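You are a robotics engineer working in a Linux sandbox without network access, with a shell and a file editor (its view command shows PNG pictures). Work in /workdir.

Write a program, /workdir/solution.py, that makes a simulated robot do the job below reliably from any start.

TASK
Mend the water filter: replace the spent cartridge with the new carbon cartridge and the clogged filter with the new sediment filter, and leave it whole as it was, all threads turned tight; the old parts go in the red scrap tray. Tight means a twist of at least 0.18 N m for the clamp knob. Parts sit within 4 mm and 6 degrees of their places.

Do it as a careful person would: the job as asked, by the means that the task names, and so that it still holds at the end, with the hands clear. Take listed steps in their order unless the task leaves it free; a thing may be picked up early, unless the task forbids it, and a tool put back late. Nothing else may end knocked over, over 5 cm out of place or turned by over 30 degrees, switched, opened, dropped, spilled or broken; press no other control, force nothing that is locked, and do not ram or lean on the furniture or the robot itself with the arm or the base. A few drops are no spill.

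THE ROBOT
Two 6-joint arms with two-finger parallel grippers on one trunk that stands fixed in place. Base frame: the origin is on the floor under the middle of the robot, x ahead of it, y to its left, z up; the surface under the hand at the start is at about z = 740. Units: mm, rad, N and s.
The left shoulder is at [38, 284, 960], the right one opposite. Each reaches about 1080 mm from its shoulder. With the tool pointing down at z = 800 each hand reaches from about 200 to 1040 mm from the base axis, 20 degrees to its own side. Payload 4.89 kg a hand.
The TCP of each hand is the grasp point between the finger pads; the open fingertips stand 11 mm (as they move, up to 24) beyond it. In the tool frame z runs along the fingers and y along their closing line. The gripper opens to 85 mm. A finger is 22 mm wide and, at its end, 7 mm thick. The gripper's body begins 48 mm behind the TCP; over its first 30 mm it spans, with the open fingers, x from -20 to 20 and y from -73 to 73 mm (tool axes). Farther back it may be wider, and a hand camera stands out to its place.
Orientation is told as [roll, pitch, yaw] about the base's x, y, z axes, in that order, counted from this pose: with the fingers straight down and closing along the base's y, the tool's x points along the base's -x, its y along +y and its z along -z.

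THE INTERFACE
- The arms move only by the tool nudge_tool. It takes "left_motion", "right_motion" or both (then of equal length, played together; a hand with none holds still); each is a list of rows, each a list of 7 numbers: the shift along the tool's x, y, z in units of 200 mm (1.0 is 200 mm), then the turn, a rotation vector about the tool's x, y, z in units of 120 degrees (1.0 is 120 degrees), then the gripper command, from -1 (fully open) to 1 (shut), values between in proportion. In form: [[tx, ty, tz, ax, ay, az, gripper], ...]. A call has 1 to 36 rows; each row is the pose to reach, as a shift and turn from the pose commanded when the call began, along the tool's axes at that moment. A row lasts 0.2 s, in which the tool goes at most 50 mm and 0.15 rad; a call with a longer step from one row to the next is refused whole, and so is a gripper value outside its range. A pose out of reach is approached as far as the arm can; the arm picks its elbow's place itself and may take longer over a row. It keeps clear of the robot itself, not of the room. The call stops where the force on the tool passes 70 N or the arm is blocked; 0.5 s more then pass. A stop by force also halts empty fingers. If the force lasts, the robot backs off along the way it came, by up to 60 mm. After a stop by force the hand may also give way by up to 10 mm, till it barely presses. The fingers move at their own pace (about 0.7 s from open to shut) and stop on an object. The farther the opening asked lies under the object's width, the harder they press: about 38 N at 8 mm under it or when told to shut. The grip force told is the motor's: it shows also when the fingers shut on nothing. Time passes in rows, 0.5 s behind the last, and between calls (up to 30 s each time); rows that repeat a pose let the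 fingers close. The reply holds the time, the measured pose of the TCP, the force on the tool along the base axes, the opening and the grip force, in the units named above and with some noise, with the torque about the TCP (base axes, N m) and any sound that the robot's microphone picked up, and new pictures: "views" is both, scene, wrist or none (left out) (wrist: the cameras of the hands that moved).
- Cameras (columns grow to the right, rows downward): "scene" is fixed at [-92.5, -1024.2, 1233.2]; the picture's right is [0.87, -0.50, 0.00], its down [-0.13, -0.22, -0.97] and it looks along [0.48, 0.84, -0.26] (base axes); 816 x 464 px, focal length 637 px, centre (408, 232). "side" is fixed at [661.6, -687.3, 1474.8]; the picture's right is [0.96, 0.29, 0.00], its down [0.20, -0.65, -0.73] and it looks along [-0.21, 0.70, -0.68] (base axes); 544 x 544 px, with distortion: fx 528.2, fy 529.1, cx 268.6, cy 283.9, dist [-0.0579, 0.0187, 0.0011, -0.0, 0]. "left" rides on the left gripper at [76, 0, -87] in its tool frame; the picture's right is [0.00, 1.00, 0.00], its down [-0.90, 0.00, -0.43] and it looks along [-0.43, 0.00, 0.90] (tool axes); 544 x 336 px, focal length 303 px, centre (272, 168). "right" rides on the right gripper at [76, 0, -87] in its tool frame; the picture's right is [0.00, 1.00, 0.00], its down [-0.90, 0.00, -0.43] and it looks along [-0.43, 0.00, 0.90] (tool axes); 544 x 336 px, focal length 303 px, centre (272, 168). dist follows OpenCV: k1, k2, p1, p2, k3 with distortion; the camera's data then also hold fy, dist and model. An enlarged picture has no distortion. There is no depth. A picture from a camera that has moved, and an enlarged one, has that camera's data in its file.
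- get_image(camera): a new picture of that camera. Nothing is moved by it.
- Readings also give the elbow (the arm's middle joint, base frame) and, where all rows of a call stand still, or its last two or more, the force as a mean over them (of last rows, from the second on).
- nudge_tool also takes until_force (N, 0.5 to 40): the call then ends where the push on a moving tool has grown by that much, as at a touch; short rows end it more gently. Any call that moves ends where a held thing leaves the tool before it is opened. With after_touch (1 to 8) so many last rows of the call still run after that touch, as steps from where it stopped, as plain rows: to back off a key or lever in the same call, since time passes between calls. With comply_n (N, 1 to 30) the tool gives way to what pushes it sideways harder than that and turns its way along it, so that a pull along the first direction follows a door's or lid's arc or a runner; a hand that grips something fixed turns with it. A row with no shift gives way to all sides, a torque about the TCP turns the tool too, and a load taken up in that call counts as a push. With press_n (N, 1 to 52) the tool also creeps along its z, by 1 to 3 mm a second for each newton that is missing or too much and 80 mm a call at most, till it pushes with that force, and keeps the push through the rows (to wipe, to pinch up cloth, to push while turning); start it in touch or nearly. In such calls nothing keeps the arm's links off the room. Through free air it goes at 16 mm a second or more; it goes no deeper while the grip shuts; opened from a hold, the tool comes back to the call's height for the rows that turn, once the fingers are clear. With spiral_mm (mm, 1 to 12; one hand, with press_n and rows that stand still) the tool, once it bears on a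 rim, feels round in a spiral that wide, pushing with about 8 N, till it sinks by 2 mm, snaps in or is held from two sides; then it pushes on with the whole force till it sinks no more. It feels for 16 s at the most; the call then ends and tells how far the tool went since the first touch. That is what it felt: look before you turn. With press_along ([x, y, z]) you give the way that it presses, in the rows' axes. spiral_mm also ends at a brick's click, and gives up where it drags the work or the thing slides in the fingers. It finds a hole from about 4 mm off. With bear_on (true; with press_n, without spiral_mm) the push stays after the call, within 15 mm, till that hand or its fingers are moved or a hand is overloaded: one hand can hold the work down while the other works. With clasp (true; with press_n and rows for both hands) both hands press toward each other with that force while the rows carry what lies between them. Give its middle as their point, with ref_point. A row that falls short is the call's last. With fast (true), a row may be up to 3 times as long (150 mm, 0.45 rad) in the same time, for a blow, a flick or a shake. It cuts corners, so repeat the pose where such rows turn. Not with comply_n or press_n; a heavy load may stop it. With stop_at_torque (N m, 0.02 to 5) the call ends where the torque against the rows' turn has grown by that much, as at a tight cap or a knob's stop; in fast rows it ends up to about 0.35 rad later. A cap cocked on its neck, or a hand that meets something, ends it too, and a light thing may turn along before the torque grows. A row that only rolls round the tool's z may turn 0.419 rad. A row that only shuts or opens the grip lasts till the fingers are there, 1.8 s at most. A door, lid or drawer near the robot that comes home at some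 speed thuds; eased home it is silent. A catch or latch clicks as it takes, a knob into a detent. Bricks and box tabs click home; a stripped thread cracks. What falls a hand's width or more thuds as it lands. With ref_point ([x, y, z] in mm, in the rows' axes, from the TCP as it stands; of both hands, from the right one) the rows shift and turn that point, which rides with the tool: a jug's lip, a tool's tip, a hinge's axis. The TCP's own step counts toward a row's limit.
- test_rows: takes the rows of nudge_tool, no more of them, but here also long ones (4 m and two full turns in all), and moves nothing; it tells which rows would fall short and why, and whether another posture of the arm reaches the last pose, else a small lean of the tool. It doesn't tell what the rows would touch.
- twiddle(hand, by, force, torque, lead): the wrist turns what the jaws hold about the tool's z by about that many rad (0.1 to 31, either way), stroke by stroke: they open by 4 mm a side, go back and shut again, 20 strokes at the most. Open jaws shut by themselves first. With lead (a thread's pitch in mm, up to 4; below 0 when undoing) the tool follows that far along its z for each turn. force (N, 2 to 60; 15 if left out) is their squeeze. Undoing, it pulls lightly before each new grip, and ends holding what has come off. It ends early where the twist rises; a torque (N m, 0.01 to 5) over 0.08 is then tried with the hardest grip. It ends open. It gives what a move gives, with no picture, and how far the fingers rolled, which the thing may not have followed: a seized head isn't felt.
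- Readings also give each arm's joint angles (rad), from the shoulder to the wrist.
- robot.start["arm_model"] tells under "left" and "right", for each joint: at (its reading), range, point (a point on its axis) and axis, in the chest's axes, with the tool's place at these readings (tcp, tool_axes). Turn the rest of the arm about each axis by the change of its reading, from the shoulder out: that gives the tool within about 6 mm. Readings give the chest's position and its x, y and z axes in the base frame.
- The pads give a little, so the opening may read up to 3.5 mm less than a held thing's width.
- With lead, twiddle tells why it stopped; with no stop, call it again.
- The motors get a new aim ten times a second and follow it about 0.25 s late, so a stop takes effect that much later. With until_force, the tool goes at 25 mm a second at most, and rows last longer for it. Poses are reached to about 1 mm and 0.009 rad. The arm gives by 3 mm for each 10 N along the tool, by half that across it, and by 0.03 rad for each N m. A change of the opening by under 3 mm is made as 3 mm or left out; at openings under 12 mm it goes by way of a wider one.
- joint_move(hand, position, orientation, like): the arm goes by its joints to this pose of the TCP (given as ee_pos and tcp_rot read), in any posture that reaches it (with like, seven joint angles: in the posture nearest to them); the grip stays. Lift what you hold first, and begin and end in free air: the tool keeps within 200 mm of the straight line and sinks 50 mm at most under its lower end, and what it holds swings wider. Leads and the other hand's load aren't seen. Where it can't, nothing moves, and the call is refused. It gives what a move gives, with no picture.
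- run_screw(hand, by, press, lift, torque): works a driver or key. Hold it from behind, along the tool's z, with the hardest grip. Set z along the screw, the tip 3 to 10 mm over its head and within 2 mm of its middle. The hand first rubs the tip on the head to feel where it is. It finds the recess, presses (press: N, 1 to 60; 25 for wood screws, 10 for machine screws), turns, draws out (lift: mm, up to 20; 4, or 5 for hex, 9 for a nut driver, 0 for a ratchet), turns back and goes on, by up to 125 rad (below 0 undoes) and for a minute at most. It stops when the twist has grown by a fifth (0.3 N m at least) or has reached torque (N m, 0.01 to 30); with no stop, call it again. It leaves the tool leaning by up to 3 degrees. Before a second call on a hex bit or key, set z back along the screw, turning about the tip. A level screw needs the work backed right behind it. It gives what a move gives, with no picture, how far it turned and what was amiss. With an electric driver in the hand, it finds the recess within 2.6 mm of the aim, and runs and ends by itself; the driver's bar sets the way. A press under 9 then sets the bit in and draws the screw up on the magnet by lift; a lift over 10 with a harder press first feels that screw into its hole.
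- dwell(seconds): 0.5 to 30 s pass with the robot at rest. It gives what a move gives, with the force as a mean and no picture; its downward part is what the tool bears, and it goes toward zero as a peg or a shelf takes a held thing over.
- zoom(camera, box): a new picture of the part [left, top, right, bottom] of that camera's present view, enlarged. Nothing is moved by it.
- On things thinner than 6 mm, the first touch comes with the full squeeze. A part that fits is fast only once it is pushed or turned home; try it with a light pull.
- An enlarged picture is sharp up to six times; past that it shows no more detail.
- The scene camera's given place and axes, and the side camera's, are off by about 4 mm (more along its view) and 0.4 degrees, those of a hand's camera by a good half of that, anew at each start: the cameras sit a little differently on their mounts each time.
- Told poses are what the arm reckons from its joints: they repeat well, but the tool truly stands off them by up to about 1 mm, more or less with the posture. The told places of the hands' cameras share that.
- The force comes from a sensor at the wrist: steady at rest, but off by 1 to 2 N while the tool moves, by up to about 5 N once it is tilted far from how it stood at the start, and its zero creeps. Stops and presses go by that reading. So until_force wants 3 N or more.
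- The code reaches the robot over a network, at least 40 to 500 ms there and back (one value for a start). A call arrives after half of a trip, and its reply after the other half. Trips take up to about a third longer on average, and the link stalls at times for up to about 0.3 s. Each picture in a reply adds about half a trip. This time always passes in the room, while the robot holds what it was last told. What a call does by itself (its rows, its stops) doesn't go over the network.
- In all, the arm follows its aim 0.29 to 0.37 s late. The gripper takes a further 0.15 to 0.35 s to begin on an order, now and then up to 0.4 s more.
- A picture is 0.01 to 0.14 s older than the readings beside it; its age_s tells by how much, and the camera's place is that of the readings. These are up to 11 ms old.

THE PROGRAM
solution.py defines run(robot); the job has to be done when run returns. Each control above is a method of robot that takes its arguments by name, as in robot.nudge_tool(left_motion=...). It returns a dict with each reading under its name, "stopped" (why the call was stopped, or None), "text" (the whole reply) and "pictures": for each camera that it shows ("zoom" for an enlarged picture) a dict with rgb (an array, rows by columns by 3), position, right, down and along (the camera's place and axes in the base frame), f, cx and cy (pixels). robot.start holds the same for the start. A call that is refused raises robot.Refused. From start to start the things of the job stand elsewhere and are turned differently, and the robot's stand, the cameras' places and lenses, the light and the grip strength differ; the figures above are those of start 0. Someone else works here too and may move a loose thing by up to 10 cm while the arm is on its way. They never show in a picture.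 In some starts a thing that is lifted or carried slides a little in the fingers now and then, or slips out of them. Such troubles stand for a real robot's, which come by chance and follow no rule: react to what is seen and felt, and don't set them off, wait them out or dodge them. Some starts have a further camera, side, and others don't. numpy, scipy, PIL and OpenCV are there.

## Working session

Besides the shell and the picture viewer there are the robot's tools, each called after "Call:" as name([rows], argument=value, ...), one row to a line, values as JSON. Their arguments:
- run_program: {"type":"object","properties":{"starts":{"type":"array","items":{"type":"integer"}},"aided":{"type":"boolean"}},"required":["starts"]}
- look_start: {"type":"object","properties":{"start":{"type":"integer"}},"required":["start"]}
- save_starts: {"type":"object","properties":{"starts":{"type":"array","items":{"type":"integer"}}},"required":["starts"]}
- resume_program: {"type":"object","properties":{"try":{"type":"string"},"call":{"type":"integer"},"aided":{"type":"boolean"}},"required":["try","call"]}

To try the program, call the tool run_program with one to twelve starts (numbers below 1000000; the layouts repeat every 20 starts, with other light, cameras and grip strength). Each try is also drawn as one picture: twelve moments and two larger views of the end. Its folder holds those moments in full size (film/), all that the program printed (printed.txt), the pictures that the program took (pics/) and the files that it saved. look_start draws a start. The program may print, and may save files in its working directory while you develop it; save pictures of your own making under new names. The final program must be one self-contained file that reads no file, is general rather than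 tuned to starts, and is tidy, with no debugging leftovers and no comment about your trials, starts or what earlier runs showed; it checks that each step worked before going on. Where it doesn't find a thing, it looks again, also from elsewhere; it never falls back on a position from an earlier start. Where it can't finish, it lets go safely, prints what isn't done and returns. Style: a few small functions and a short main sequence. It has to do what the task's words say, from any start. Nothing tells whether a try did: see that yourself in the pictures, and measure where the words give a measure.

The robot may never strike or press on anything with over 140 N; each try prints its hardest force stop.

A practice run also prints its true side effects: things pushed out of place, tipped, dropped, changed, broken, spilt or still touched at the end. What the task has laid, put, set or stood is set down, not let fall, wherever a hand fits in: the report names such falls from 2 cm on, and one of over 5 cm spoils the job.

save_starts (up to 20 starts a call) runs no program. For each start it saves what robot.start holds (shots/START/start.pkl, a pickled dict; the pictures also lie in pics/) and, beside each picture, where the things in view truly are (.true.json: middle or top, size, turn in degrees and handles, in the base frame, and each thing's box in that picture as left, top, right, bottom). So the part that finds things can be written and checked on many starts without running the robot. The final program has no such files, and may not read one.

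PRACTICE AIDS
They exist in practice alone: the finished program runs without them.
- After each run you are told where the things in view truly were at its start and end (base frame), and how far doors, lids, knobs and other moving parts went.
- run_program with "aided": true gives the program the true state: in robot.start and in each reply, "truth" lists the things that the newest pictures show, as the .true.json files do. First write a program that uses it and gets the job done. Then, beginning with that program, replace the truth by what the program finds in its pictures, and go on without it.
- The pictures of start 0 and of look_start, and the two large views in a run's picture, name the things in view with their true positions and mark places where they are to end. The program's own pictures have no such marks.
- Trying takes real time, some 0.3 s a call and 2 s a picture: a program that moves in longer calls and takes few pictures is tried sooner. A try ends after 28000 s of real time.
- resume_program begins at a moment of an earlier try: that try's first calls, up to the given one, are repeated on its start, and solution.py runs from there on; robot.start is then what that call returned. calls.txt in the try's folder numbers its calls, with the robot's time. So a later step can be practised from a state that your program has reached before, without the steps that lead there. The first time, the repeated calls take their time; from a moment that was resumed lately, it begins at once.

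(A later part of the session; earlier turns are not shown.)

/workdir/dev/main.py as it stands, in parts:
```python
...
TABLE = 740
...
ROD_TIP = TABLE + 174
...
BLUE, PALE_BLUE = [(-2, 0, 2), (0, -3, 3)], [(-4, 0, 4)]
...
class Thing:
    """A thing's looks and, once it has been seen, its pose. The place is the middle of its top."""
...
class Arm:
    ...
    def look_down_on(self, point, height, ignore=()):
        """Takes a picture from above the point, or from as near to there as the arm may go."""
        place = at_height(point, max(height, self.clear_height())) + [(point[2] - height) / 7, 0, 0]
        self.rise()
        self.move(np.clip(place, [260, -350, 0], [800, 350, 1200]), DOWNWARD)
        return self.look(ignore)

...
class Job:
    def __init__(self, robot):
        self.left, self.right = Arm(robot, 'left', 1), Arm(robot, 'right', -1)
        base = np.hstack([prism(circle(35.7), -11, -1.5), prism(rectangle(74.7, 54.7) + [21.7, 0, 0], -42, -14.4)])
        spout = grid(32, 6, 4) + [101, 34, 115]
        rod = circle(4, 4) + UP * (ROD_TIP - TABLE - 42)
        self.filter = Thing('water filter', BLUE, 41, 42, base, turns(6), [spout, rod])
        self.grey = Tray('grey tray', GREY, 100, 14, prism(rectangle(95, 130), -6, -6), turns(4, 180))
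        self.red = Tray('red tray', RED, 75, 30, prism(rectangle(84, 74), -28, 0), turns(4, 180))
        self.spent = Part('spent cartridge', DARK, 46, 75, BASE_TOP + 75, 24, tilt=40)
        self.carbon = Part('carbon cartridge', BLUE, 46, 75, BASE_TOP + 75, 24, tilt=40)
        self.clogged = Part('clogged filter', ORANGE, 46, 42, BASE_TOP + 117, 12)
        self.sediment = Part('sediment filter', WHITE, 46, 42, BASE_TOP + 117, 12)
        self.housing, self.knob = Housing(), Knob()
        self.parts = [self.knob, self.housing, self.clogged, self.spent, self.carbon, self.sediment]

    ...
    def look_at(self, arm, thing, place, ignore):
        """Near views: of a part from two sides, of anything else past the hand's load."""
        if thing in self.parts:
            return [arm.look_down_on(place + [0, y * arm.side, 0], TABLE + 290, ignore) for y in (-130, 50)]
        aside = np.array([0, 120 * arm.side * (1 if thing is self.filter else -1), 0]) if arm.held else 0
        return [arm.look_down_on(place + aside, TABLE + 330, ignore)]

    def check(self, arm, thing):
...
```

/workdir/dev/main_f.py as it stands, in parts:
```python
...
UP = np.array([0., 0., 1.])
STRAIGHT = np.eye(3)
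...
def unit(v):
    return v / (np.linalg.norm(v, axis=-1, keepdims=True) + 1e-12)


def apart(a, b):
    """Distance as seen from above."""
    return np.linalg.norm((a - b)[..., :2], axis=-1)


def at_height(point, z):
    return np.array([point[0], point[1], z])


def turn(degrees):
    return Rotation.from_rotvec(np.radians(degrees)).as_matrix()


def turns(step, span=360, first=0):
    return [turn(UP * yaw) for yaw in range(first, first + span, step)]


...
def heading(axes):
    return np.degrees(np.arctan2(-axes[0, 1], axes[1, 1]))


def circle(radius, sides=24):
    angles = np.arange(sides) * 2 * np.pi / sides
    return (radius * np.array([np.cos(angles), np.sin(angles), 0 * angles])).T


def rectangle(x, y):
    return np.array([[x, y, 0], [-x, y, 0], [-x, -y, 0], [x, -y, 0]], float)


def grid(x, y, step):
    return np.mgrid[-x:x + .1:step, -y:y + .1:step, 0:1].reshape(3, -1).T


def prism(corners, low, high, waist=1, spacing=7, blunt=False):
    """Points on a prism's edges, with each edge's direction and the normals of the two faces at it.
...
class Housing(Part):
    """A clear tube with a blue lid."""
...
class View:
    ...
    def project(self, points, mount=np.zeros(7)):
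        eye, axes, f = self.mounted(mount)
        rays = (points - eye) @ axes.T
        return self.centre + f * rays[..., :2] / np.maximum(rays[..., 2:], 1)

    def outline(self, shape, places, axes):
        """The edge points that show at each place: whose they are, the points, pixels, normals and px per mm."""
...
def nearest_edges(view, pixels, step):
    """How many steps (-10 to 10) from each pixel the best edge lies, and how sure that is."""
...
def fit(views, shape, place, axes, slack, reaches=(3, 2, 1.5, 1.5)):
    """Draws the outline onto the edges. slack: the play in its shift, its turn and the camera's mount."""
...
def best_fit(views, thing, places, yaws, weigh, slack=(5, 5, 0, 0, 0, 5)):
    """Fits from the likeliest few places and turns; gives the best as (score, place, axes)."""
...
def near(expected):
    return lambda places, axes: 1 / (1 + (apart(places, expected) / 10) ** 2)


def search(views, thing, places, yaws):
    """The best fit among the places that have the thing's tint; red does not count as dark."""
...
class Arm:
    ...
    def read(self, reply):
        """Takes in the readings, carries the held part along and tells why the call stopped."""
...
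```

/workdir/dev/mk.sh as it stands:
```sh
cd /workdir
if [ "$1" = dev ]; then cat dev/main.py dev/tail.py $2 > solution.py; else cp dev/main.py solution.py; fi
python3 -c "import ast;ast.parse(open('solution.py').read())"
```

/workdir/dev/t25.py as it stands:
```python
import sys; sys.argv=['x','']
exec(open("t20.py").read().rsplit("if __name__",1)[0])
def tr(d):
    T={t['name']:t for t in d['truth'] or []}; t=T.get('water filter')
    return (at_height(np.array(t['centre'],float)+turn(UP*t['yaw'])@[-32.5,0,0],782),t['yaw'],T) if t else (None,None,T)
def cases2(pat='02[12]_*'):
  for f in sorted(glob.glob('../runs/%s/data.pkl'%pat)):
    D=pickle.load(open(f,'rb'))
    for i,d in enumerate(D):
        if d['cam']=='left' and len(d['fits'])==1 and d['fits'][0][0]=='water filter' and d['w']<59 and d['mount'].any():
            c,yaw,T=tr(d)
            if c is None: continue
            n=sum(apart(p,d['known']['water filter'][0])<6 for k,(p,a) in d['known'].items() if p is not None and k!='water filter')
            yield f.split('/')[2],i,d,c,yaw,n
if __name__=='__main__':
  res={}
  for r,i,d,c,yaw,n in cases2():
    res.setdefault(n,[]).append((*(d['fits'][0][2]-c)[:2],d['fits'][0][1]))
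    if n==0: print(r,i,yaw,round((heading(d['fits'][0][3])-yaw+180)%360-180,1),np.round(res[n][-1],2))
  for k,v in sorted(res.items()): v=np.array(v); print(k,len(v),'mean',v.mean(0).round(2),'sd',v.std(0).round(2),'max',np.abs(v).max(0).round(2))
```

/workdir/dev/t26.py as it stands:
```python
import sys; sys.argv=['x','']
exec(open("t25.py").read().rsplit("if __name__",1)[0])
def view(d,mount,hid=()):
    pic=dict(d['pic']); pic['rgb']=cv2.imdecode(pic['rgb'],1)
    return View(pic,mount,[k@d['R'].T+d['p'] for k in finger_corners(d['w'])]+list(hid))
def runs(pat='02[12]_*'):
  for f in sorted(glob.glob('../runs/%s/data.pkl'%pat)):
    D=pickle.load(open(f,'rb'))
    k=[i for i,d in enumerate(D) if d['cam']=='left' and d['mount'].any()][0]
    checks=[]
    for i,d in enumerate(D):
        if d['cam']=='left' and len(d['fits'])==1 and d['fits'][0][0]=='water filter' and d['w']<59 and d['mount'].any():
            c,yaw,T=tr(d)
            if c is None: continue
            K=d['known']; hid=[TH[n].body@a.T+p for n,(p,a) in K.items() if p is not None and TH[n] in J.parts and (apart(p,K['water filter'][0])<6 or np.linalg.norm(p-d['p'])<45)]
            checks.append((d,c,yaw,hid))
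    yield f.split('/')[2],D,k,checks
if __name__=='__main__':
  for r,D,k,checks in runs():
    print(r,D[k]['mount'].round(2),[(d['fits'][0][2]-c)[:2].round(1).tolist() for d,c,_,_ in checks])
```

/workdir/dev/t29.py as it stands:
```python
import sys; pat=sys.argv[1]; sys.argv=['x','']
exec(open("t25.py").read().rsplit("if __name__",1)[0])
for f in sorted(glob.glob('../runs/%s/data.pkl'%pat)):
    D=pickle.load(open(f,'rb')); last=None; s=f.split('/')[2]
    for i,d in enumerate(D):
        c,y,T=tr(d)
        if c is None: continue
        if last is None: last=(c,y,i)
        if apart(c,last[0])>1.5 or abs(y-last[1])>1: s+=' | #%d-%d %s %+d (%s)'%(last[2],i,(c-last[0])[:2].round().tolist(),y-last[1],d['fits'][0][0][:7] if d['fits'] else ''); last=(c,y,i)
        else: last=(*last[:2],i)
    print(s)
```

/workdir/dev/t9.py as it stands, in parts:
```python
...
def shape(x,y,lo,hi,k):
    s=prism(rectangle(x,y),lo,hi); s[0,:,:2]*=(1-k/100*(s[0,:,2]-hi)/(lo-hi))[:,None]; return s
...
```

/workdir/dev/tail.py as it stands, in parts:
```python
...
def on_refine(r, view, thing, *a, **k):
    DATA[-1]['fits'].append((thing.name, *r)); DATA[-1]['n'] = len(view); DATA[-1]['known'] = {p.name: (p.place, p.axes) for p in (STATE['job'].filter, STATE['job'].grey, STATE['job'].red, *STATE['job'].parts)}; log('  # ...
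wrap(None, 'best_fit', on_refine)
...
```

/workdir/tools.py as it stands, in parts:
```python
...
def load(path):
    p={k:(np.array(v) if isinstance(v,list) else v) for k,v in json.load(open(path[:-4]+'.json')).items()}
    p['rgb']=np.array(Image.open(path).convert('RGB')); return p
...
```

View /workdir/v.png

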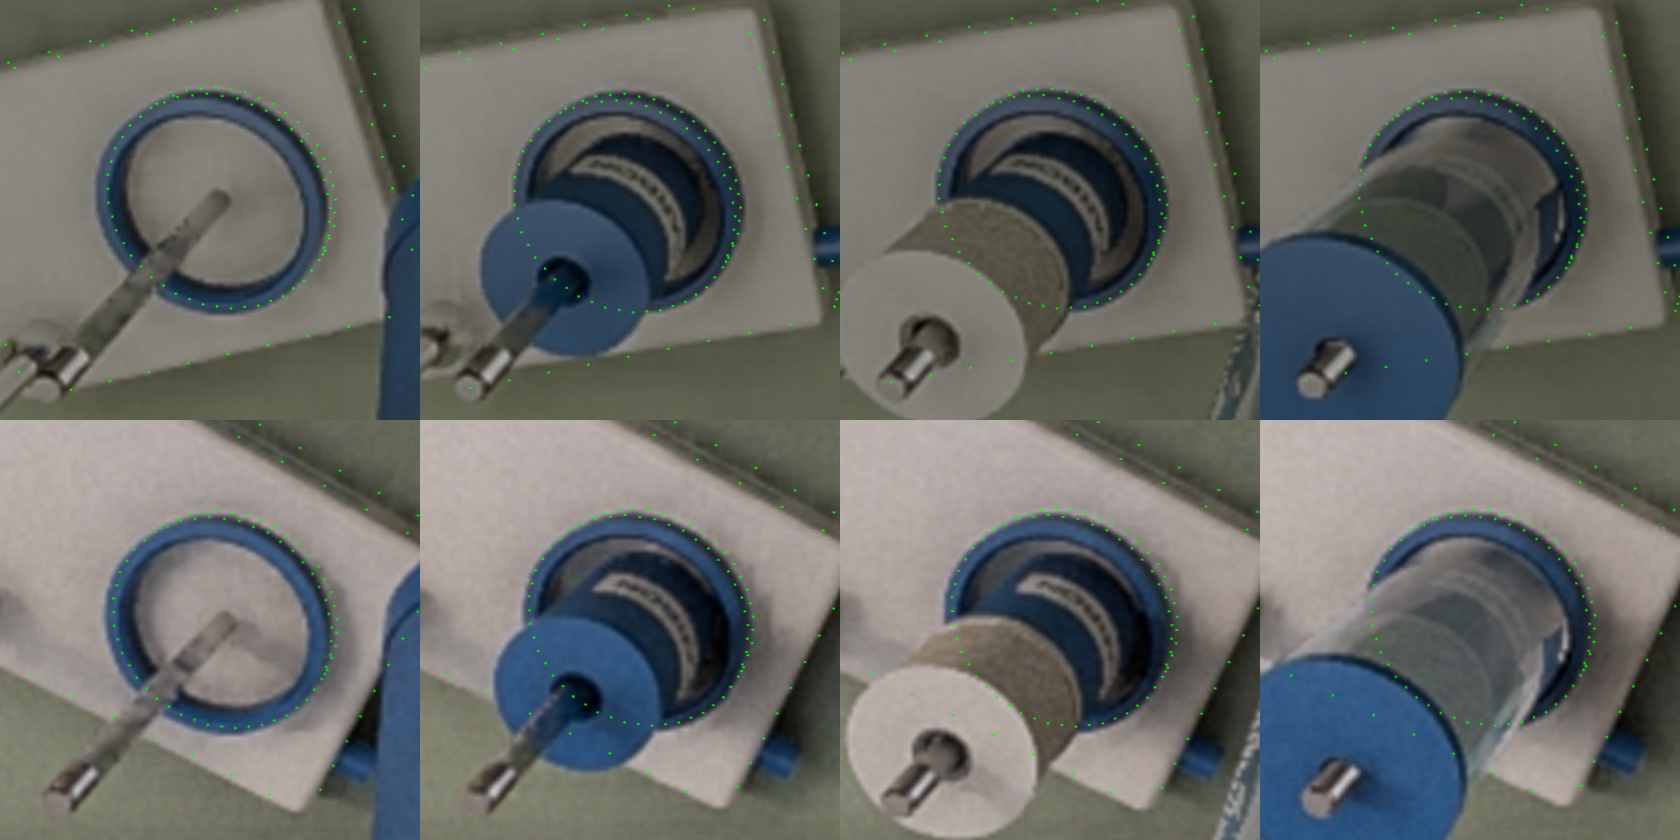

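```bash
cd /workdir/dev; cat > t31.py <<'E'
import sys; sys.argv=['x','']
exec(open("t26.py").read().rsplit("if __name__",1)[0])
def ring(r=35.7,lo=-11,hi=-1.5,b=True): return prism(circle(r),lo,hi,blunt=b)
def rect(lo=-42,hi=-14.4,b=False,x=74.7,y=54.7): return prism(rectangle(x,y)+[21.7,0,0],lo,hi,blunt=b)
def top(hi=-14.4,x=74.7,y=54.7):
    s=rect(hi-1,hi,x=x,y=y); return s[:,s[3,:,2]>.9]
VAR={'now':[ring(b=False),rect()],'blunt':[ring(),rect()],'blunt2':[ring(),rect(b=True)],'ring':[ring()],'top':[ring(),top()],'top12':[ring(36,-12,-1),top(-13)],'ring36':[ring(36,-12,0)],'ring355':[ring(35.5,-12,0)],'ring35.7':[ring(35.7,-12,-1)]}
def one(x):
    r,D,k,checks=x; out={}; rng=np.random.default_rng(1)
    c0,yaw,_=tr(D[k-1]); V=[view(d,np.zeros(6)) for d in D[k-5:k]]
    p,a,m=fit(V,Housing.lid,at_height(c0,898),STRAIGHT,[5,5,0,0,0,0,2,2,2,.3,.3,.3],(8,6,4,2.5,1.5,1.5))
    W=[(view(d,m,hid),c,y,at_height(rng.uniform(-1.5,1.5,3),0)) for d,c,y,hid in checks[:4]]
    for name,sh in VAR.items():
        J.filter.shape=np.hstack(sh); e=[]
        for v,c,y,o in W:
            q,pp,_=best_fit([v],J.filter,c+o+grid(6,6,1.5),[turn(UP*y)],near(c+o)); e.append([*((pp-c)-(p-c0))[:2],q])
        out[name]=np.array(e)
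    return out
if __name__=='__main__':
    R=[(r,D[:k+1],k,c) for pat in ('02[12]_*','01[67]_*') for r,D,k,c in runs(pat) if len(c) and 'known' in D[k]] if 0 else [(r,D[:k+1],k,c) for r,D,k,c in runs()]
    with Pool(2) as P: O=P.map(one,R)
    for name in VAR:
        e=np.vstack([o[name] for o in O]); n=np.linalg.norm(e[:,:2],axis=1)
        print('%-9s'%name,e.mean(0).round(2),e.std(0).round(2),'dist',np.percentile(n,[50,90,100]).round(1),'qmin',e[:,2].min().round(2))
E
time python3 t31.py
```

```text
now       [0.07 0.18 0.56] [1.09 0.99 0.11] dist [1.1 2.4 3. ] qmin 0.26
blunt     [ 0.6  -0.44  0.62] [0.73 0.64 0.1 ] dist [1.  2.  2.7] qmin 0.32
blunt2    [ 0.91 -0.66  0.61] [1.04 0.9  0.14] dist [1.1 2.7 6. ] qmin 0.25
ring      [ 0.43 -0.3   0.67] [0.68 0.65 0.3 ] dist [0.8 1.4 3.4] qmin 0.0
top       [ 0.2  -0.21  0.72] [0.85 0.59 0.14] dist [0.7 1.5 3.4] qmin 0.28
top12     [ 0.27 -0.15  0.73] [0.73 0.54 0.13] dist [0.8 1.3 3.1] qmin 0.26
ring36    [ 0.61 -0.45  0.67] [0.59 0.66 0.3 ] dist [0.9 1.6 2.8] qmin 0.0
ring355   [ 0.41 -0.22  0.67] [0.85 0.74 0.3 ] dist [0.8 1.5 6.2] qmin 0.0
ring35.7  [ 0.55 -0.31  0.67] [0.63 0.62 0.3 ] dist [0.9 1.6 2.6] qmin 0.0
real	0m11.605s
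user	0m21.082s
sys	0m0.444s
```

```bash
cd /workdir/dev; cat > t32.py <<'E'
import sys; sys.argv=['x','']
exec(open("t31.py").read().rsplit("def one",1)[0])
from scipy.optimize import least_squares
def prep():
  out=[]
  for r,D,k,checks in runs():
    c0,yaw,_=tr(D[k-1]); V=[view(d,np.zeros(6)) for d in D[k-5:k]]
    p,a,m=fit(V,Housing.lid,at_height(c0,898),STRAIGHT,[5,5,0,0,0,0,2,2,2,.3,.3,.3],(8,6,4,2.5,1.5,1.5))
    st=[J.housing.body+p,J.knob.body+p+UP*23]
    out.append((r,at_height(p,782),yaw,[view(d,m,st) for d in D[k-7:k]],[(view(d,m,hid),at_height(c+p-c0,782),y) for d,c,y,hid in checks[:4]]))
  return out
if __name__=='__main__':
  P=prep(); rows=[]; rows2=[]
  for r,p,yaw,V,W in P:
    for v,c,y in [(v,p,yaw) for v in V]+[w for w in W if apart(w[1],p)<.5]:
        A=turn(UP*y)
        if 1:
            _,A,_=fit([v],top(),c,A,[0,0,0,0,0,2])
        for sh,R in ((ring(36,-12,-1),rows),(top(-13),rows2)):
            _,pts,px,nr,sc=v.outline(sh,c[None],A); st,sure=nearest_edges(v,px,nr*sc*2/12); gap=st*2/12
            J_=lambda d: ((v.project((pts+d)@A.T+c)-px)*nr/sc).sum(1)
            if R is rows:
                rad=unit(pts*[1,1,0]); R.append(np.c_[gap,sure,J_(rad),J_(UP)*(pts[:,2]<-6),J_(UP)*(pts[:,2]>-6)])
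            else:
                R.append(np.c_[gap,sure,J_(np.array([1,0,0]))*(pts[:,0]>96),J_(np.array([1,0,0]))*(pts[:,0]<-52.9),J_(np.array([0,1,0]))*(pts[:,1]>54.6),J_(np.array([0,1,0]))*(pts[:,1]<-54.6),J_(UP)])
  for R in (rows,rows2):
    R=np.vstack(R); R=R[R[:,1]>.5]; s=least_squares(lambda x:R[:,2:]@x-R[:,0],np.zeros(R.shape[1]-2),loss='cauchy',f_scale=.4); print(len(R),s.x.round(2),np.percentile(abs(s.fun),[50,75,90]).round(2))
E
time python3 t32.py
```

```text
3903 [-0.21  0.67  0.85] [0.21 0.37 0.53]
3595 [ 0.2  -0.08  0.17 -0.12 -0.64] [0.23 0.39 0.58]
real	0m4.182s
user	0m3.759s
sys	0m0.529s
```

```bash
cd /workdir/dev; cat > t33.py <<'E'
import sys; sys.argv=['x','']
exec(open("t31.py").read().rsplit("if __name__",1)[0])
rg=ring(35.8,-11.3,-.2); fl=rect(-13.6,-13.6,x=74.85,y=54.85); tp=top(-13.6,74.85,54.85)
VAR={'now':VAR['now'],'top':[rg,tp],'flat':[rg,fl],'top2':[rg,tp,tp],'flatb':[prism(circle(35.8,16),-11.3,-.2,blunt=True),fl]}
def yawtest(x):
    r,D,k,checks=x; out={}
    for name,sh in VAR.items():
      for step in (6,3):
        J.filter.shape=np.hstack(sh); e=[]
        for i,d in enumerate(D):
            if d['fits'] and d['fits'][0][0]=='water filter':
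                c,y,_=tr(d)
                if c is None: continue
                q,p,a=search([view(d,d['mount'])],J.filter,at_height(c,782)+[1,1,0]+(grid(200,200,4) if d['p'][2]>1100 else grid(30,30,2)),turns(step))
                e.append((q,apart(p,c),abs((heading(a)-y+180)%360-180),d['p'][2]>1100))
        out[name,step]=np.array(e)
    return out
if __name__=='__main__':
    R=[(r,D[:k+1],k,c) for r,D,k,c in runs()]
    with Pool(2) as P: O=P.map(one,R)
    for name in VAR:
        e=np.vstack([o[name] for o in O]); n=np.linalg.norm(e[:,:2],axis=1)
        print('%-9s'%name,e.mean(0).round(2),e.std(0).round(2),'dist',np.percentile(n,[50,90,100]).round(1),'qmin',e[:,2].min().round(2))
    del VAR['top2']
    with Pool(2) as P: O=P.map(yawtest,[(r,D,k,0) for r,D,k,c in R])
    for key in O[0]:
        e=np.vstack([o[key] for o in O])
        for far in (1,0):
            f=e[e[:,3]==far]; print(key,far,len(f),'q',f[:,0].min().round(2),f[:,0].mean().round(2),'dist',f[:,1].max().round(1),'badyaw',(f[:,2]>4).sum(),end=' | ')
        print()
E
time timeout 560 python3 t33.py
```

```text
now       [0.07 0.18 0.56] [1.09 0.99 0.11] dist [1.1 2.4 3. ] qmin 0.26
top       [ 0.18 -0.14  0.72] [0.77 0.56 0.13] dist [0.7 1.4 2.6] qmin 0.29
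flat      [ 0.1  -0.03  0.74] [0.66 0.64 0.1 ] dist [0.8 1.4 2.3] qmin 0.44
top2      [ 0.12 -0.02  0.74] [0.65 0.6  0.08] dist [0.8 1.3 2.2] qmin 0.44
flatb     [0.07 0.15 0.75] [0.69 0.63 0.07] dist [0.8 1.5 2.3] qmin 0.54
real	9m20.033s
user	0m13.649s
sys	0m0.464s
```

```bash
cd /workdir/dev; pkill -f t33.py; sed -i "s/    del VAR\['top2'\]/    del VAR['top2'],VAR['top'],VAR['now']/; s/for step in (6,3)/for step in (6,4)/" t33.py; time OMP_NUM_THREADS=1 OPENBLAS_NUM_THREADS=1 timeout 570 python3 t33.py | tail -4
```

```text
top       [ 0.18 -0.14  0.72] [0.77 0.56 0.13] dist [0.7 1.4 2.6] qmin 0.29
flat      [ 0.1  -0.03  0.74] [0.66 0.64 0.1 ] dist [0.8 1.4 2.3] qmin 0.44
top2      [ 0.12 -0.02  0.74] [0.65 0.6  0.08] dist [0.8 1.3 2.2] qmin 0.44
flatb     [0.07 0.15 0.75] [0.69 0.63 0.07] dist [0.8 1.5 2.3] qmin 0.54
real	9m30.042s
user	0m17.021s
sys	0m0.837s
```

```bash
cd /workdir/dev; pkill -f t33.py; nproc; cat > t34.py <<'E'
import sys,time; sys.argv=['x','']
exec(open("t33.py").read().rsplit("def yawtest",1)[0])
r,D,k,c=next(runs('022_start35'))
J.filter.shape=np.hstack(VAR['flat'])
for i,d in enumerate(D[:k]):
    if d['fits'] and d['fits'][0][0]=='water filter':
        c,y,_=tr(d); t=time.time()
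        q,p,a=search([view(d,d['mount'])],J.filter,at_height(c,782)+[1,1,0]+(grid(200,200,4) if d['p'][2]>1100 else grid(30,30,2)),turns(6)); print(i,round(q,2),apart(p,c).round(1),round(heading(a)-y),round(time.time()-t,1))
E
timeout 200 python3 t34.py; grep -h cpu ../runs/022_*/log.txt
```

```text
2
0 0.6 4.6 0 5.9
1 0.66 3.9 1 3.2
10 0.63 6.5 0 4.8
11 0.66 6.3 0 3.3
 840.3 cpu 23.99 pics 69
 854.0 cpu 30.33 pics 71
 894.6 cpu 27.43 pics 74
1014.9 cpu 25.03 pics 89
 849.8 cpu 26.0 pics 68
 868.9 cpu 27.31 pics 72
 855.0 cpu 27.38 pics 73
1222.2 cpu 26.6 pics 102
1047.5 cpu 33.67 pics 89
 775.9 cpu 25.24 pics 62
```

```bash
cd /workdir/dev; cat > t35.py <<'E'
import sys,time; sys.argv=['x','']
exec(open("t33.py").read().rsplit("def yawtest",1)[0])
def yawtest(x):
    r,D=x; out={}
    for name in ('flat','flatb'):
        J.filter.shape=np.hstack(VAR[name]); e=[]
        for i,d in enumerate(D):
            if d['fits'] and d['fits'][0][0]=='water filter' and d['p'][2]<1100:
                c,y,_=tr(d)
                if c is None: continue
                v=view(d,d['mount']); q,p,a=search([v],J.filter,at_height(c,782)+[1,1,0]+grid(14,14,2),turns(6))
                alt=max(best_fit([v],J.filter,p+grid(2,2,2),[turn(UP*(y+k+j)) for j in (-3,0,3)],near(p))[0] for k in (90,180,270))
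                e.append((q,apart(p,c),abs((heading(a)-y+180)%360-180),q-alt))
        out[name]=np.array(e)
    return out
if __name__=='__main__':
    with Pool(2) as P: O=P.map(yawtest,[(r,D[:k]) for r,D,k,c in runs()])
    for key in O[0]:
        f=np.vstack([o[key] for o in O]); print(key,len(f),'q',f[:,0].min().round(2),f[:,0].mean().round(2),'dist',f[:,1].max().round(1),'badyaw',(f[:,2]>4).sum(),'margin',np.sort(f[:,3])[:6].round(2))
E
time timeout 560 python3 t35.py
```

```text
flat 36 q 0.55 0.63 dist 6.3 badyaw 1 margin [0.01 0.07 0.11 0.11 0.11 0.12]
flatb 36 q 0.56 0.65 dist 6.6 badyaw 0 margin [0.07 0.1  0.12 0.12 0.12 0.12]
real	0m34.925s
user	0m55.740s
sys	0m0.467s
```

```bash
cd /workdir/dev; python3 - <<'E'
s=open('main.py').read()
def rep(a,b):
    global s
    assert s.count(a)==1,(s.count(a),a); s=s.replace(a,b)
rep("""        base = np.hstack([prism(circle(35.7), -11, -1.5), prism(rectangle(74.7, 54.7) + [21.7, 0, 0], -42, -14.4)])
        spout = grid(32, 6, 4) + [101, 34, 115]
        rod = circle(4, 4) + UP * (ROD_TIP - TABLE - 42)
        self.filter = Thing('water filter', BLUE, 41, 42, base, turns(6), [spout, rod])
""","""        collar = prism(circle(35.8, 16), -11.3, -.2, blunt=True)
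        base = prism(rectangle(74.85, 54.85) + [21.7, 0, 0], -13.6, -13.6)
        spout = grid(32, 6, 4) + [101, 34, 115]
        rod = circle(4, 4) + UP * (ROD_TIP - TABLE - 42)
        self.filter = Thing('water filter', BLUE, 41, 42, np.hstack([collar, base]), turns(6), [spout, rod])
""")
rep('''        """Near views: of a part from two sides, of anything else past the hand's load."""
        if thing in self.parts:
            return [arm.look_down_on(place + [0, y * arm.side, 0], TABLE + 290, ignore) for y in (-130, 50)]
        aside = np.array([0, 120 * arm.side * (1 if thing is self.filter else -1), 0]) if arm.held else 0
        return [arm.look_down_on(place + aside, TABLE + 330, ignore)]
''','''        """Near views past the hand's load: one of a tray, two of anything else."""
        sides = (-130, 50) if thing in self.parts else (120, -120) if thing is self.filter else (-120 * bool(arm.held),)
        height = TABLE + (290 if thing in self.parts else 330)
        return [arm.look_down_on(place + [0, y * arm.side, 0], height, ignore) for y in sides]
''')
open('main.py','w').write(s)
E
sed -i "s/log('  #%d' % (len(DATA) - 1), thing.name, 'q', float(r\[0\]), r\[1\], 'ax', r\[2\]\[:, 2\], /log('  #%d' % (len(DATA) - 1), thing.name, 'q', float(r[0]), r[1], 'ax', r[2][:, 2], 'yaw', round(heading(r[2])), /" tail.py; sh mk.sh dev; grep -c "'yaw', round" ../solution.py
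```

```text
1
```

Call:
run_program(starts=[20,31,35,36,37,30], aided=true)

```text
start 20: the program ran to its end; ended at 854 s after 337 calls; force stops 0; side effects: none; picture: runs/023_start20/film.png
truly, at the start (base frame, mm): water filter middle [560.0, -8.0, 827.0], turned -76.0 degrees; carbon cartridge middle [549.0, 224.0, 781.0], turned -80.0 degrees; sediment filter middle [533.0, 313.0, 765.0], turned -80.0 degrees; clear housing middle [553.0, 24.0, 834.0], turned -76.0 degrees; clamp knob middle [553.0, 24.0, 909.0], turned -76.0 degrees; spent cartridge middle [553.0, 24.0, 807.0], turned -76.0 degrees; clogged filter middle [553.0, 24.0, 866.0], turned -76.0 degrees; filter scrap top [490.0, -242.0, 744.0], turned -68.0 degrees; grey tray middle [620.0, 283.0, 747.0], turned -80.0 degrees; red scrap tray middle [490.0, -242.0, 755.0], turned -68.0 degrees
truly, at the end (base frame, mm): water filter middle [560.0, -8.0, 827.0], turned -76.0 degrees; carbon cartridge middle [554.0, 23.0, 807.0], turned -143.0 degrees; sediment filter middle [552.0, 22.0, 866.0], turned -44.0 degrees; clear housing middle [552.0, 24.0, 834.0], turned -67.0 degrees; clamp knob middle [553.0, 24.0, 909.0], turned -96.0 degrees; spent cartridge middle [476.0, -207.0, 781.0], turned -127.0 degrees; clogged filter middle [503.0, -275.0, 765.0], turned -124.0 degrees; filter scrap top [490.0, -242.0, 744.0], turned -68.0 degrees; red scrap tray middle [490.0, -242.0, 755.0], turned -68.0 degrees
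The filter is mended.

start 31: the program ran to its end; ended at 902 s after 347 calls; force stops 0; side effects: none; picture: runs/023_start31/film.png
truly, at the start (base frame, mm): water filter middle [591.0, -25.0, 827.0], turned -66.0 degrees; carbon cartridge middle [520.0, 185.0, 781.0], turned -90.0 degrees; sediment filter middle [520.0, 275.0, 765.0], turned -90.0 degrees; clear housing middle [578.0, 5.0, 834.0], turned -66.0 degrees; clamp knob middle [578.0, 5.0, 909.0], turned -66.0 degrees; spent cartridge middle [578.0, 5.0, 807.0], turned -66.0 degrees; clogged filter middle [578.0, 5.0, 866.0], turned -66.0 degrees; filter scrap top [632.0, -308.0, 744.0], turned -115.0 degrees; grey tray middle [600.0, 229.0, 747.0], turned -90.0 degrees; red scrap tray middle [632.0, -308.0, 755.0], turned -115.0 degrees
truly, at the end (base frame, mm): water filter middle [589.0, -23.0, 827.0], turned -67.0 degrees; carbon cartridge middle [577.0, 8.0, 807.0], turned -139.0 degrees; sediment filter middle [577.0, 8.0, 866.0], turned -118.0 degrees; clear housing middle [576.0, 6.0, 834.0], turned -60.0 degrees; clamp knob middle [577.0, 7.0, 909.0], turned -111.0 degrees; spent cartridge middle [647.0, -278.0, 781.0], turned -37.0 degrees; clogged filter middle [617.0, -344.0, 765.0], turned -36.0 degrees; filter scrap top [632.0, -308.0, 744.0], turned -115.0 degrees
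The filter is mended.

start 35: the program ran to its end; ended at 808 s after 305 calls; force stops 0; side effects: none; picture: runs/023_start35/film.png
truly, at the start (base frame, mm): water filter middle [526.0, 4.0, 827.0], turned -79.0 degrees; carbon cartridge middle [488.0, 222.0, 781.0], turned -83.0 degrees; sediment filter middle [478.0, 311.0, 765.0], turned -83.0 degrees; clear housing middle [519.0, 36.0, 834.0], turned -79.0 degrees; clamp knob middle [519.0, 36.0, 909.0], turned -79.0 degrees; spent cartridge middle [519.0, 36.0, 807.0], turned -79.0 degrees; clogged filter middle [519.0, 36.0, 866.0], turned -79.0 degrees; filter scrap top [544.0, -224.0, 744.0], turned -102.0 degrees; red scrap tray middle [544.0, -224.0, 755.0], turned -102.0 degrees; leaflet middle [801.0, -81.0, 873.0], turned -77.0 degrees; grey tray middle [563.0, 276.0, 747.0], turned -83.0 degrees
truly, at the end (base frame, mm): water filter middle [525.0, 4.0, 827.0], turned -79.0 degrees; carbon cartridge middle [520.0, 36.0, 807.0], turned -136.0 degrees; sediment filter middle [518.0, 35.0, 866.0], turned -117.0 degrees; clear housing middle [519.0, 35.0, 834.0], turned -76.0 degrees; clamp knob middle [519.0, 36.0, 909.0], turned -110.0 degrees; spent cartridge middle [552.0, -189.0, 781.0], turned -43.0 degrees; clogged filter middle [536.0, -259.0, 765.0], turned -21.0 degrees; filter scrap top [544.0, -224.0, 744.0], turned -102.0 degrees
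The filter is mended.

start 36: the program ran to its end; ended at 1012 s after 364 calls; force stops 0; side effects: none; picture: runs/023_start36/film.png
truly, at the start (base frame, mm): water filter middle [587.0, 26.0, 827.0], turned -119.0 degrees; carbon cartridge middle [544.0, 253.0, 781.0], turned -101.0 degrees; sediment filter middle [561.0, 342.0, 765.0], turned -101.0 degrees; clear housing middle [602.0, 55.0, 834.0], turned -119.0 degrees; clamp knob middle [602.0, 55.0, 909.0], turned -119.0 degrees; spent cartridge middle [602.0, 55.0, 807.0], turned -119.0 degrees; clogged filter middle [602.0, 55.0, 866.0], turned -119.0 degrees; filter scrap top [602.0, -243.0, 744.0], turned -117.0 degrees; red scrap tray middle [602.0, -243.0, 755.0], turned -117.0 degrees; grey tray middle [631.0, 283.0, 747.0], turned -101.0 degrees
truly, at the end (base frame, mm): water filter middle [586.0, 27.0, 827.0], turned -119.0 degrees; carbon cartridge middle [602.0, 56.0, 807.0], turned -142.0 degrees; sediment filter middle [602.0, 56.0, 866.0], turned -143.0 degrees; clear housing middle [602.0, 55.0, 834.0], turned -116.0 degrees; clamp knob middle [602.0, 55.0, 909.0], turned -175.0 degrees; spent cartridge middle [618.0, -212.0, 781.0], turned -49.0 degrees; clogged filter middle [587.0, -278.0, 765.0], turned -109.0 degrees; filter scrap top [602.0, -243.0, 744.0], turned -117.0 degrees
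The filter is mended.

start 37: the program ran to its end; ended at 908 s after 329 calls; force stops 0; side effects: none; picture: runs/023_start37/film.png
truly, at the start (base frame, mm): water filter middle [757.0, 35.0, 827.0], turned -120.0 degrees; carbon cartridge middle [609.0, 266.0, 781.0], turned -92.0 degrees; sediment filter middle [612.0, 356.0, 765.0], turned -92.0 degrees; clear housing middle [774.0, 63.0, 834.0], turned -120.0 degrees; clamp knob middle [774.0, 63.0, 909.0], turned -120.0 degrees; spent cartridge middle [774.0, 63.0, 807.0], turned -120.0 degrees; clogged filter middle [774.0, 63.0, 866.0], turned -120.0 degrees; filter scrap top [678.0, -245.0, 744.0], turned -99.0 degrees; red scrap tray middle [678.0, -245.0, 755.0], turned -99.0 degrees
truly, at the end (base frame, mm): water filter middle [758.0, 35.0, 827.0], turned -119.0 degrees; carbon cartridge middle [775.0, 63.0, 807.0], turned -148.0 degrees; sediment filter middle [774.0, 63.0, 866.0], turned -140.0 degrees; clear housing middle [774.0, 63.0, 834.0], turned -117.0 degrees; clamp knob middle [773.0, 64.0, 909.0], turned -155.0 degrees; spent cartridge middle [680.0, -211.0, 781.0], turned -30.0 degrees; clogged filter middle [670.0, -282.0, 765.0], turned -78.0 degrees; filter scrap top [678.0, -245.0, 744.0], turned -99.0 degrees
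The filter is mended.

start 30: the program ran to its end; ended at 862 s after 330 calls; force stops 0; side effects: none; picture: runs/023_start30/film.png
truly, at the start (base frame, mm): water filter middle [695.0, -44.0, 827.0], turned -128.0 degrees; carbon cartridge middle [586.0, 172.0, 781.0], turned -101.0 degrees; sediment filter middle [602.0, 260.0, 765.0], turned -101.0 degrees; clear housing middle [715.0, -18.0, 834.0], turned -128.0 degrees; clamp knob middle [715.0, -18.0, 909.0], turned -128.0 degrees; spent cartridge middle [715.0, -18.0, 807.0], turned -128.0 degrees; clogged filter middle [715.0, -18.0, 866.0], turned -128.0 degrees; filter scrap top [627.0, -281.0, 744.0], turned -90.0 degrees; red scrap tray middle [627.0, -281.0, 755.0], turned -90.0 degrees
truly, at the end (base frame, mm): water filter middle [695.0, -44.0, 827.0], turned -128.0 degrees; carbon cartridge middle [717.0, -19.0, 807.0], turned -159.0 degrees; sediment filter middle [717.0, -19.0, 866.0], turned -104.0 degrees; clear housing middle [716.0, -18.0, 834.0], turned -59.0 degrees; clamp knob middle [715.0, -19.0, 909.0], turned -144.0 degrees; spent cartridge middle [629.0, -246.0, 781.0], turned -32.0 degrees; clogged filter middle [627.0, -317.0, 765.0], turned -81.0 degrees; filter scrap top [627.0, -281.0, 744.0], turned -90.0 degrees
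The filter is mended.
```

```bash
cd /workdir; for s in 20 31 35 36 37 30; do echo == $s; grep "water filter q\|^ *[0-9.]* on \|mount" runs/023_start$s/log.txt | grep -v "stop" | sed 's/ax \[[^]]*\] //; s/ tilt 0//; s/water filter //; s/  */ /g' | cut -c1-110 | tail -11; grep -c "touch\|changed by" runs/023_start$s/log.txt; done; cd dev; python3 t29.py '023_*'
```

```text
== 20
 40.3 #11 q 0.67 [550.89, 24.07, 782.0] yaw -77 err [-1.3, 0.5, 0.0]
 47.2 #13 q 0.64 [551.09, 23.82, 782.0] yaw -77 err [-1.0, 0.3, 0.0]
 63.4 mount left [-0.97, 0.5, -2.71, 0.18, -0.03, -0.02] err [-0.0, 0.4, 0.0]
 493.1 #47 q 0.8 [552.0, 22.69, 782.0] yaw -77 err [-0.1, -0.8, 0.0]
 520.8 on carbon cartridge [0.79, 0.77, 0.02] F [-0.3, -0.4, 1.1]
 553.2 #55 q 0.83 [552.08, 22.65, 782.0] yaw -76 err [-0.1, -0.9, 0.0]
 567.0 on sediment filter [0.7, -0.54, 0.15] F [-0.3, 0.0, 1.7]
 597.6 #61 q 0.86 [551.92, 22.64, 782.0] yaw -77 err [-0.2, -0.9, 0.0]
 624.3 on housing [0.82, 1.65, 0.06] F [0.4, -0.1, 0.5]
 655.0 #69 q 0.68 [552.47, 22.18, 782.0] yaw -77 err [0.3, -1.4, 0.0]
 665.6 on clamp knob [-0.01, 1.42, 8.15] F [1.3, 3.2, 2.2]
12
== 31
 43.3 #11 q 0.63 [578.3, 7.28, 782.0] yaw -66 err [0.5, 2.6, 0.0]
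 50.9 #13 q 0.58 [578.36, 6.79, 782.0] yaw -66 err [0.6, 2.1, 0.0]
 68.3 mount left [-0.95, 0.0, -2.83, 0.02, 0.01, -0.2] err [-0.2, 0.9, 0.0]
 504.9 #47 q 0.77 [577.17, 6.61, 782.0] yaw -66 err [-0.6, 1.9, 0.0]
 543.1 on carbon cartridge [-0.19, 1.2, 0.02] F [2.6, -1.9, 0.4]
 573.9 #56 q 0.76 [576.65, 7.32, 782.0] yaw -67 err [0.3, 0.4, 0.0]
 588.8 on sediment filter [-0.25, -0.02, 0.25] F [0.6, 0.1, 0.5]
 622.0 #62 q 0.75 [576.8, 7.39, 782.0] yaw -67 err [0.5, 0.5, 0.0]
 664.5 on housing [-0.28, -0.63, 0.35] F [0.3, -0.5, 0.9]
 699.0 #72 q 0.57 [576.85, 7.27, 782.0] yaw -67 err [0.5, 0.4, 0.0]
 710.5 on clamp knob [0.38, -0.95, 8.15] F [0.6, -0.1, -0.8]
15
== 35
 35.2 #11 q 0.65 [512.79, 37.41, 782.0] yaw -78 err [-7.0, 1.5, 0.0]
 41.9 #13 q 0.64 [513.3, 37.26, 782.0] yaw -79 err [-6.5, 1.4, 0.0]
 56.7 mount left [-1.1, 2.89, 0.12, 0.3, 0.03, -0.04] err [-1.4, 0.2, 0.0]
 470.3 #47 q 0.8 [518.56, 36.0, 782.0] yaw -78 err [-1.2, 0.1, 0.0]
 488.2 on carbon cartridge [0.23, 0.49, 0.29] F [1.4, -4.4, 0.3]
 517.7 #53 q 0.83 [518.49, 35.62, 782.0] yaw -78 err [-1.3, -0.3, 0.0]
 530.7 on sediment filter [-0.17, -0.0, 0.05] F [0.3, 0.2, 1.2]
 560.2 #59 q 0.86 [518.28, 35.69, 782.0] yaw -78 err [-1.5, -0.2, 0.0]
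 577.7 on housing [0.37, -0.26, 0.15] F [-0.2, -0.3, 1.2]
 607.9 #65 q 0.71 [518.49, 35.8, 782.0] yaw -79 err [-1.3, -0.1, 0.0]
 617.5 on clamp knob [0.6, -0.26, 8.03] F [-0.8, 0.3, 0.8]
8
== 36
 49.8 #11 q 0.61 [599.6, 55.33, 782.0] yaw -119 err [-3.2, 0.9, 0.0]
 59.9 #13 q 0.64 [601.76, 55.22, 782.0] yaw -119 err [-1.0, 0.8, 0.0]
 79.6 mount left [-0.22, 0.71, -0.45, 0.07, -0.23, 0.09] err [-0.2, 1.3, 0.0]
 557.2 #47 q 0.81 [602.81, 56.26, 782.0] yaw -119 err [0.0, 1.8, 0.0]
 580.8 on carbon cartridge [0.14, 0.13, 0.09] F [-1.7, 0.1, 2.6]
 613.3 #53 q 0.83 [602.69, 56.47, 782.0] yaw -119 err [-0.1, 2.0, 0.0]
 630.8 on sediment filter [0.24, -0.57, 0.07] F [0.4, -0.2, 0.9]
 667.6 #59 q 0.84 [602.64, 56.5, 782.0] yaw -119 err [-0.1, 2.1, 0.0]
 727.9 on housing [-0.01, -1.7, 0.38] F [0.0, -1.0, -1.5]
 765.6 #70 q 0.67 [602.76, 56.62, 782.0] yaw -119 err [0.0, 2.2, 0.0]
 816.9 on clamp knob [-0.14, -1.66, 8.11] F [3.0, -1.5, -2.9]
18
== 37
 51.6 #12 q 0.58 [770.66, 65.84, 782.0] yaw -121 err [-2.6, 2.7, 0.0]
 59.3 #14 q 0.34 [770.0, 65.67, 782.0] yaw -121 err [-3.2, 2.5, 0.0]
 76.7 mount left [-0.49, 3.35, -7.3, 0.28, 0.1, 0.04] err [0.3, 0.8, 0.0]
 527.0 #48 q 0.77 [773.91, 64.24, 782.0] yaw -120 err [0.7, 1.1, 0.0]
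 547.5 on carbon cartridge [0.24, -0.39, 0.08] F [-1.6, 0.0, 2.0]
 580.0 #54 q 0.82 [773.97, 63.81, 782.0] yaw -121 err [0.7, 0.7, 0.0]
 595.8 on sediment filter [-0.41, -0.04, 0.05] F [-0.3, -0.5, 1.1]
 629.5 #60 q 0.83 [774.45, 63.63, 782.0] yaw -121 err [1.2, 0.5, 0.0]
 668.6 on housing [-0.89, 0.67, 0.14] F [0.3, -0.8, -0.4]
 702.5 #69 q 0.6 [774.0, 63.95, 782.0] yaw -121 err [0.7, 0.8, 0.0]
 713.9 on clamp knob [-0.44, -0.04, 8.15] F [-1.9, -0.3, -0.1]
11
== 30
 41.1 #11 q 0.6 [712.43, -19.21, 782.0] yaw -128 err [-2.6, -0.8, 0.0]
 48.1 #13 q 0.63 [713.92, -19.57, 782.0] yaw -128 err [-1.1, -1.2, 0.0]
 64.1 mount left [0.4, 0.61, 1.55, 0.27, -0.04, -0.08] err [1.0, -0.3, 0.0]
 490.9 #47 q 0.74 [716.98, -18.52, 782.0] yaw -128 err [2.0, -0.1, 0.0]
 510.0 on carbon cartridge [0.1, -0.04, 0.21] F [0.6, 0.6, 4.3]
 541.4 #53 q 0.73 [716.78, -18.6, 782.0] yaw -128 err [1.8, -0.2, 0.0]
 555.1 on sediment filter [-0.38, -0.09, 0.23] F [0.2, -0.6, 1.5]
 586.5 #59 q 0.76 [716.98, -18.77, 782.0] yaw -128 err [2.0, -0.4, 0.0]
 625.2 on housing [-1.13, 0.47, 0.14] F [0.1, -0.5, 0.9]
 660.0 #69 q 0.55 [716.51, -18.29, 782.0] yaw -128 err [1.5, 0.1, 0.0]
 670.5 on clamp knob [-0.57, 0.18, 8.19] F [0.0, -1.7, 0.7]
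12
023_start20
023_start30
023_start31 | #50-51 [-1.0, 2.0] -1 (carbon )
023_start35
023_start36
023_start37
```

```bash
cd /workdir/dev; cat > t36.py <<'E'
import sys; sys.argv=['x','']
exec(open("t26.py").read().rsplit("if __name__",1)[0])
lid=Housing.lid.copy(); lid[0]+=UP*116
S=[5,5,0,0,0,3,2,2,2,.3,.3,.3]; both=np.hstack([lid,J.filter.shape])
VAR={'lid':(5,lid,S),'lid+far':(7,lid,S),'both':(5,both,S),'both+far':(7,both,S)}
def one(x):
    r,D,k,checks=x; out={}
    c0,yaw,_=tr(D[k-1]); A=turn(UP*yaw); p0=D[k-6]['fits'][0][2]
    for name,(n,shape,slack) in VAR.items():
        V=[view(d,np.zeros(6)) for d in D[k-n:k]]
        p,a,m=fit(V,shape,p0,A,slack,(8,6,4,2.5,1.5,1.5))
        e=[]
        for d,c,y,hid in checks[:4]:
            i=[id(x) for x in D].index(id(d))
            q,pp,_=best_fit([view(x,m,hid[:0]+[h+(x['p']-d['p'])*(h[:,2].max()>935) for h in hid]) for x in D[i-1:i+1]],J.filter,c+[.7,.7,0]+grid(6,6,1.5),[turn(UP*y)],near(c)); e.append((pp-c)[:2])
        out[name]=((p-c0)[:2],np.array(e),m)
    return out
if __name__=='__main__':
    R=list(runs('023_*'))
    with Pool(2) as P: O=P.map(one,R)
    for name in VAR:
        print(name)
        for (r,*_),o in zip(R,O): print('  ',r,o[name][0].round(1),'rel',(o[name][1]-o[name][0]).mean(0).round(1),o[name][2].round(2))
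E
time python3 t36.py
```

```text
lid
   023_start20 [-0.   0.5] rel [-0.2 -1.6] [-0.75  0.43 -2.57  0.19  0.03 -0.04]
   023_start30 [ 1.  -0.4] rel [0.7 0.1] [ 0.49  0.84  1.65  0.21 -0.03 -0.04]
   023_start31 [-0.1  0.8] rel [0.3 0. ] [-1.11  0.22 -3.13 -0.01 -0.03 -0.15]
   023_start35 [-1.3  0.3] rel [ 0.1 -0.1] [-1.35  2.69  0.41  0.33 -0.04 -0.02]
   023_start36 [-0.2  1.3] rel [-0.1  0.6] [-0.33  1.   -0.31 -0.01 -0.24  0.03]
   023_start37 [0.2 0.7] rel [ 0.4 -0. ] [-0.23  3.46 -7.24  0.25  0.17  0.04]
lid+far
   023_start20 [-0.1  0.4] rel [-0.5 -0.7] [-1.5   0.8  -2.2   0.07 -0.14 -0.09]
   023_start30 [ 1.  -0.3] rel [0.1 0.4] [ 0.18  1.62  2.36 -0.02 -0.11 -0.07]
   023_start31 [-0.2  0.8] rel [ 0.2 -0.6] [-0.88  0.41 -2.37 -0.09  0.07 -0.31]
   023_start35 [-1.4  0.2] rel [-0.3 -0.4] [-1.08  3.26  0.45  0.18  0.04 -0.07]
   023_start36 [-0.2  1.2] rel [-0.1  0.2] [ 0.28  1.1  -0.   -0.06 -0.09  0.07]
   023_start37 [0.3 0.7] rel [ 0.  -0.3] [-0.22  3.78 -6.95  0.15  0.17  0.15]
both
   023_start20 [-0.1  0.7] rel [ 0.2 -0.6] [-1.64  0.05 -2.78  0.28 -0.23 -0.03]
   023_start30 [ 1.  -0.5] rel [ 0.5 -0.3] [ 0.91  1.21  1.55  0.13  0.1  -0.08]
   023_start31 [-0.1  0.8] rel [ 0.9 -0.2] [-1.01 -0.6  -2.96  0.2   0.02 -0.22]
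   023_start35 [-1.5  0.2] rel [ 0.3 -0.3] [-1.18  3.06  0.19  0.24  0.01 -0.03]
   023_start36 [-0.2  1.4] rel [0.7 0.4] [-0.    0.18 -0.64  0.22 -0.18  0.1 ]
   023_start37 [0.3 0.8] rel [ 0.3 -0.2] [-0.24  3.81 -6.88  0.17  0.16 -0.04]
both+far
   023_start20 [-0.1  0.6] rel [-0.1 -0.4] [-2.08  0.46 -2.49  0.17 -0.3  -0.1 ]
   023_start30 [ 1.1 -0.5] rel [0.3 0.2] [ 0.43  1.59  2.07  0.03 -0.03  0.02]
   023_start31 [-0.1  0.8] rel [ 0.7 -0.4] [-0.73 -0.03 -2.59  0.05  0.12 -0.36]
   023_start35 [-1.5  0.2] rel [-0.  -0.1] [-1.23  3.11  0.48  0.21 -0.   -0.09]
   023_start36 [-0.2  1.4] rel [ 0.4 -0.1] [ 0.44  0.87 -0.15  0.04 -0.06  0.03]
   023_start37 [0.3 0.9] rel [ 0.1 -0.3] [-0.25  4.07 -6.89  0.11  0.14  0.09]
real	0m5.143s
user	0m9.169s
sys	0m0.357s
```

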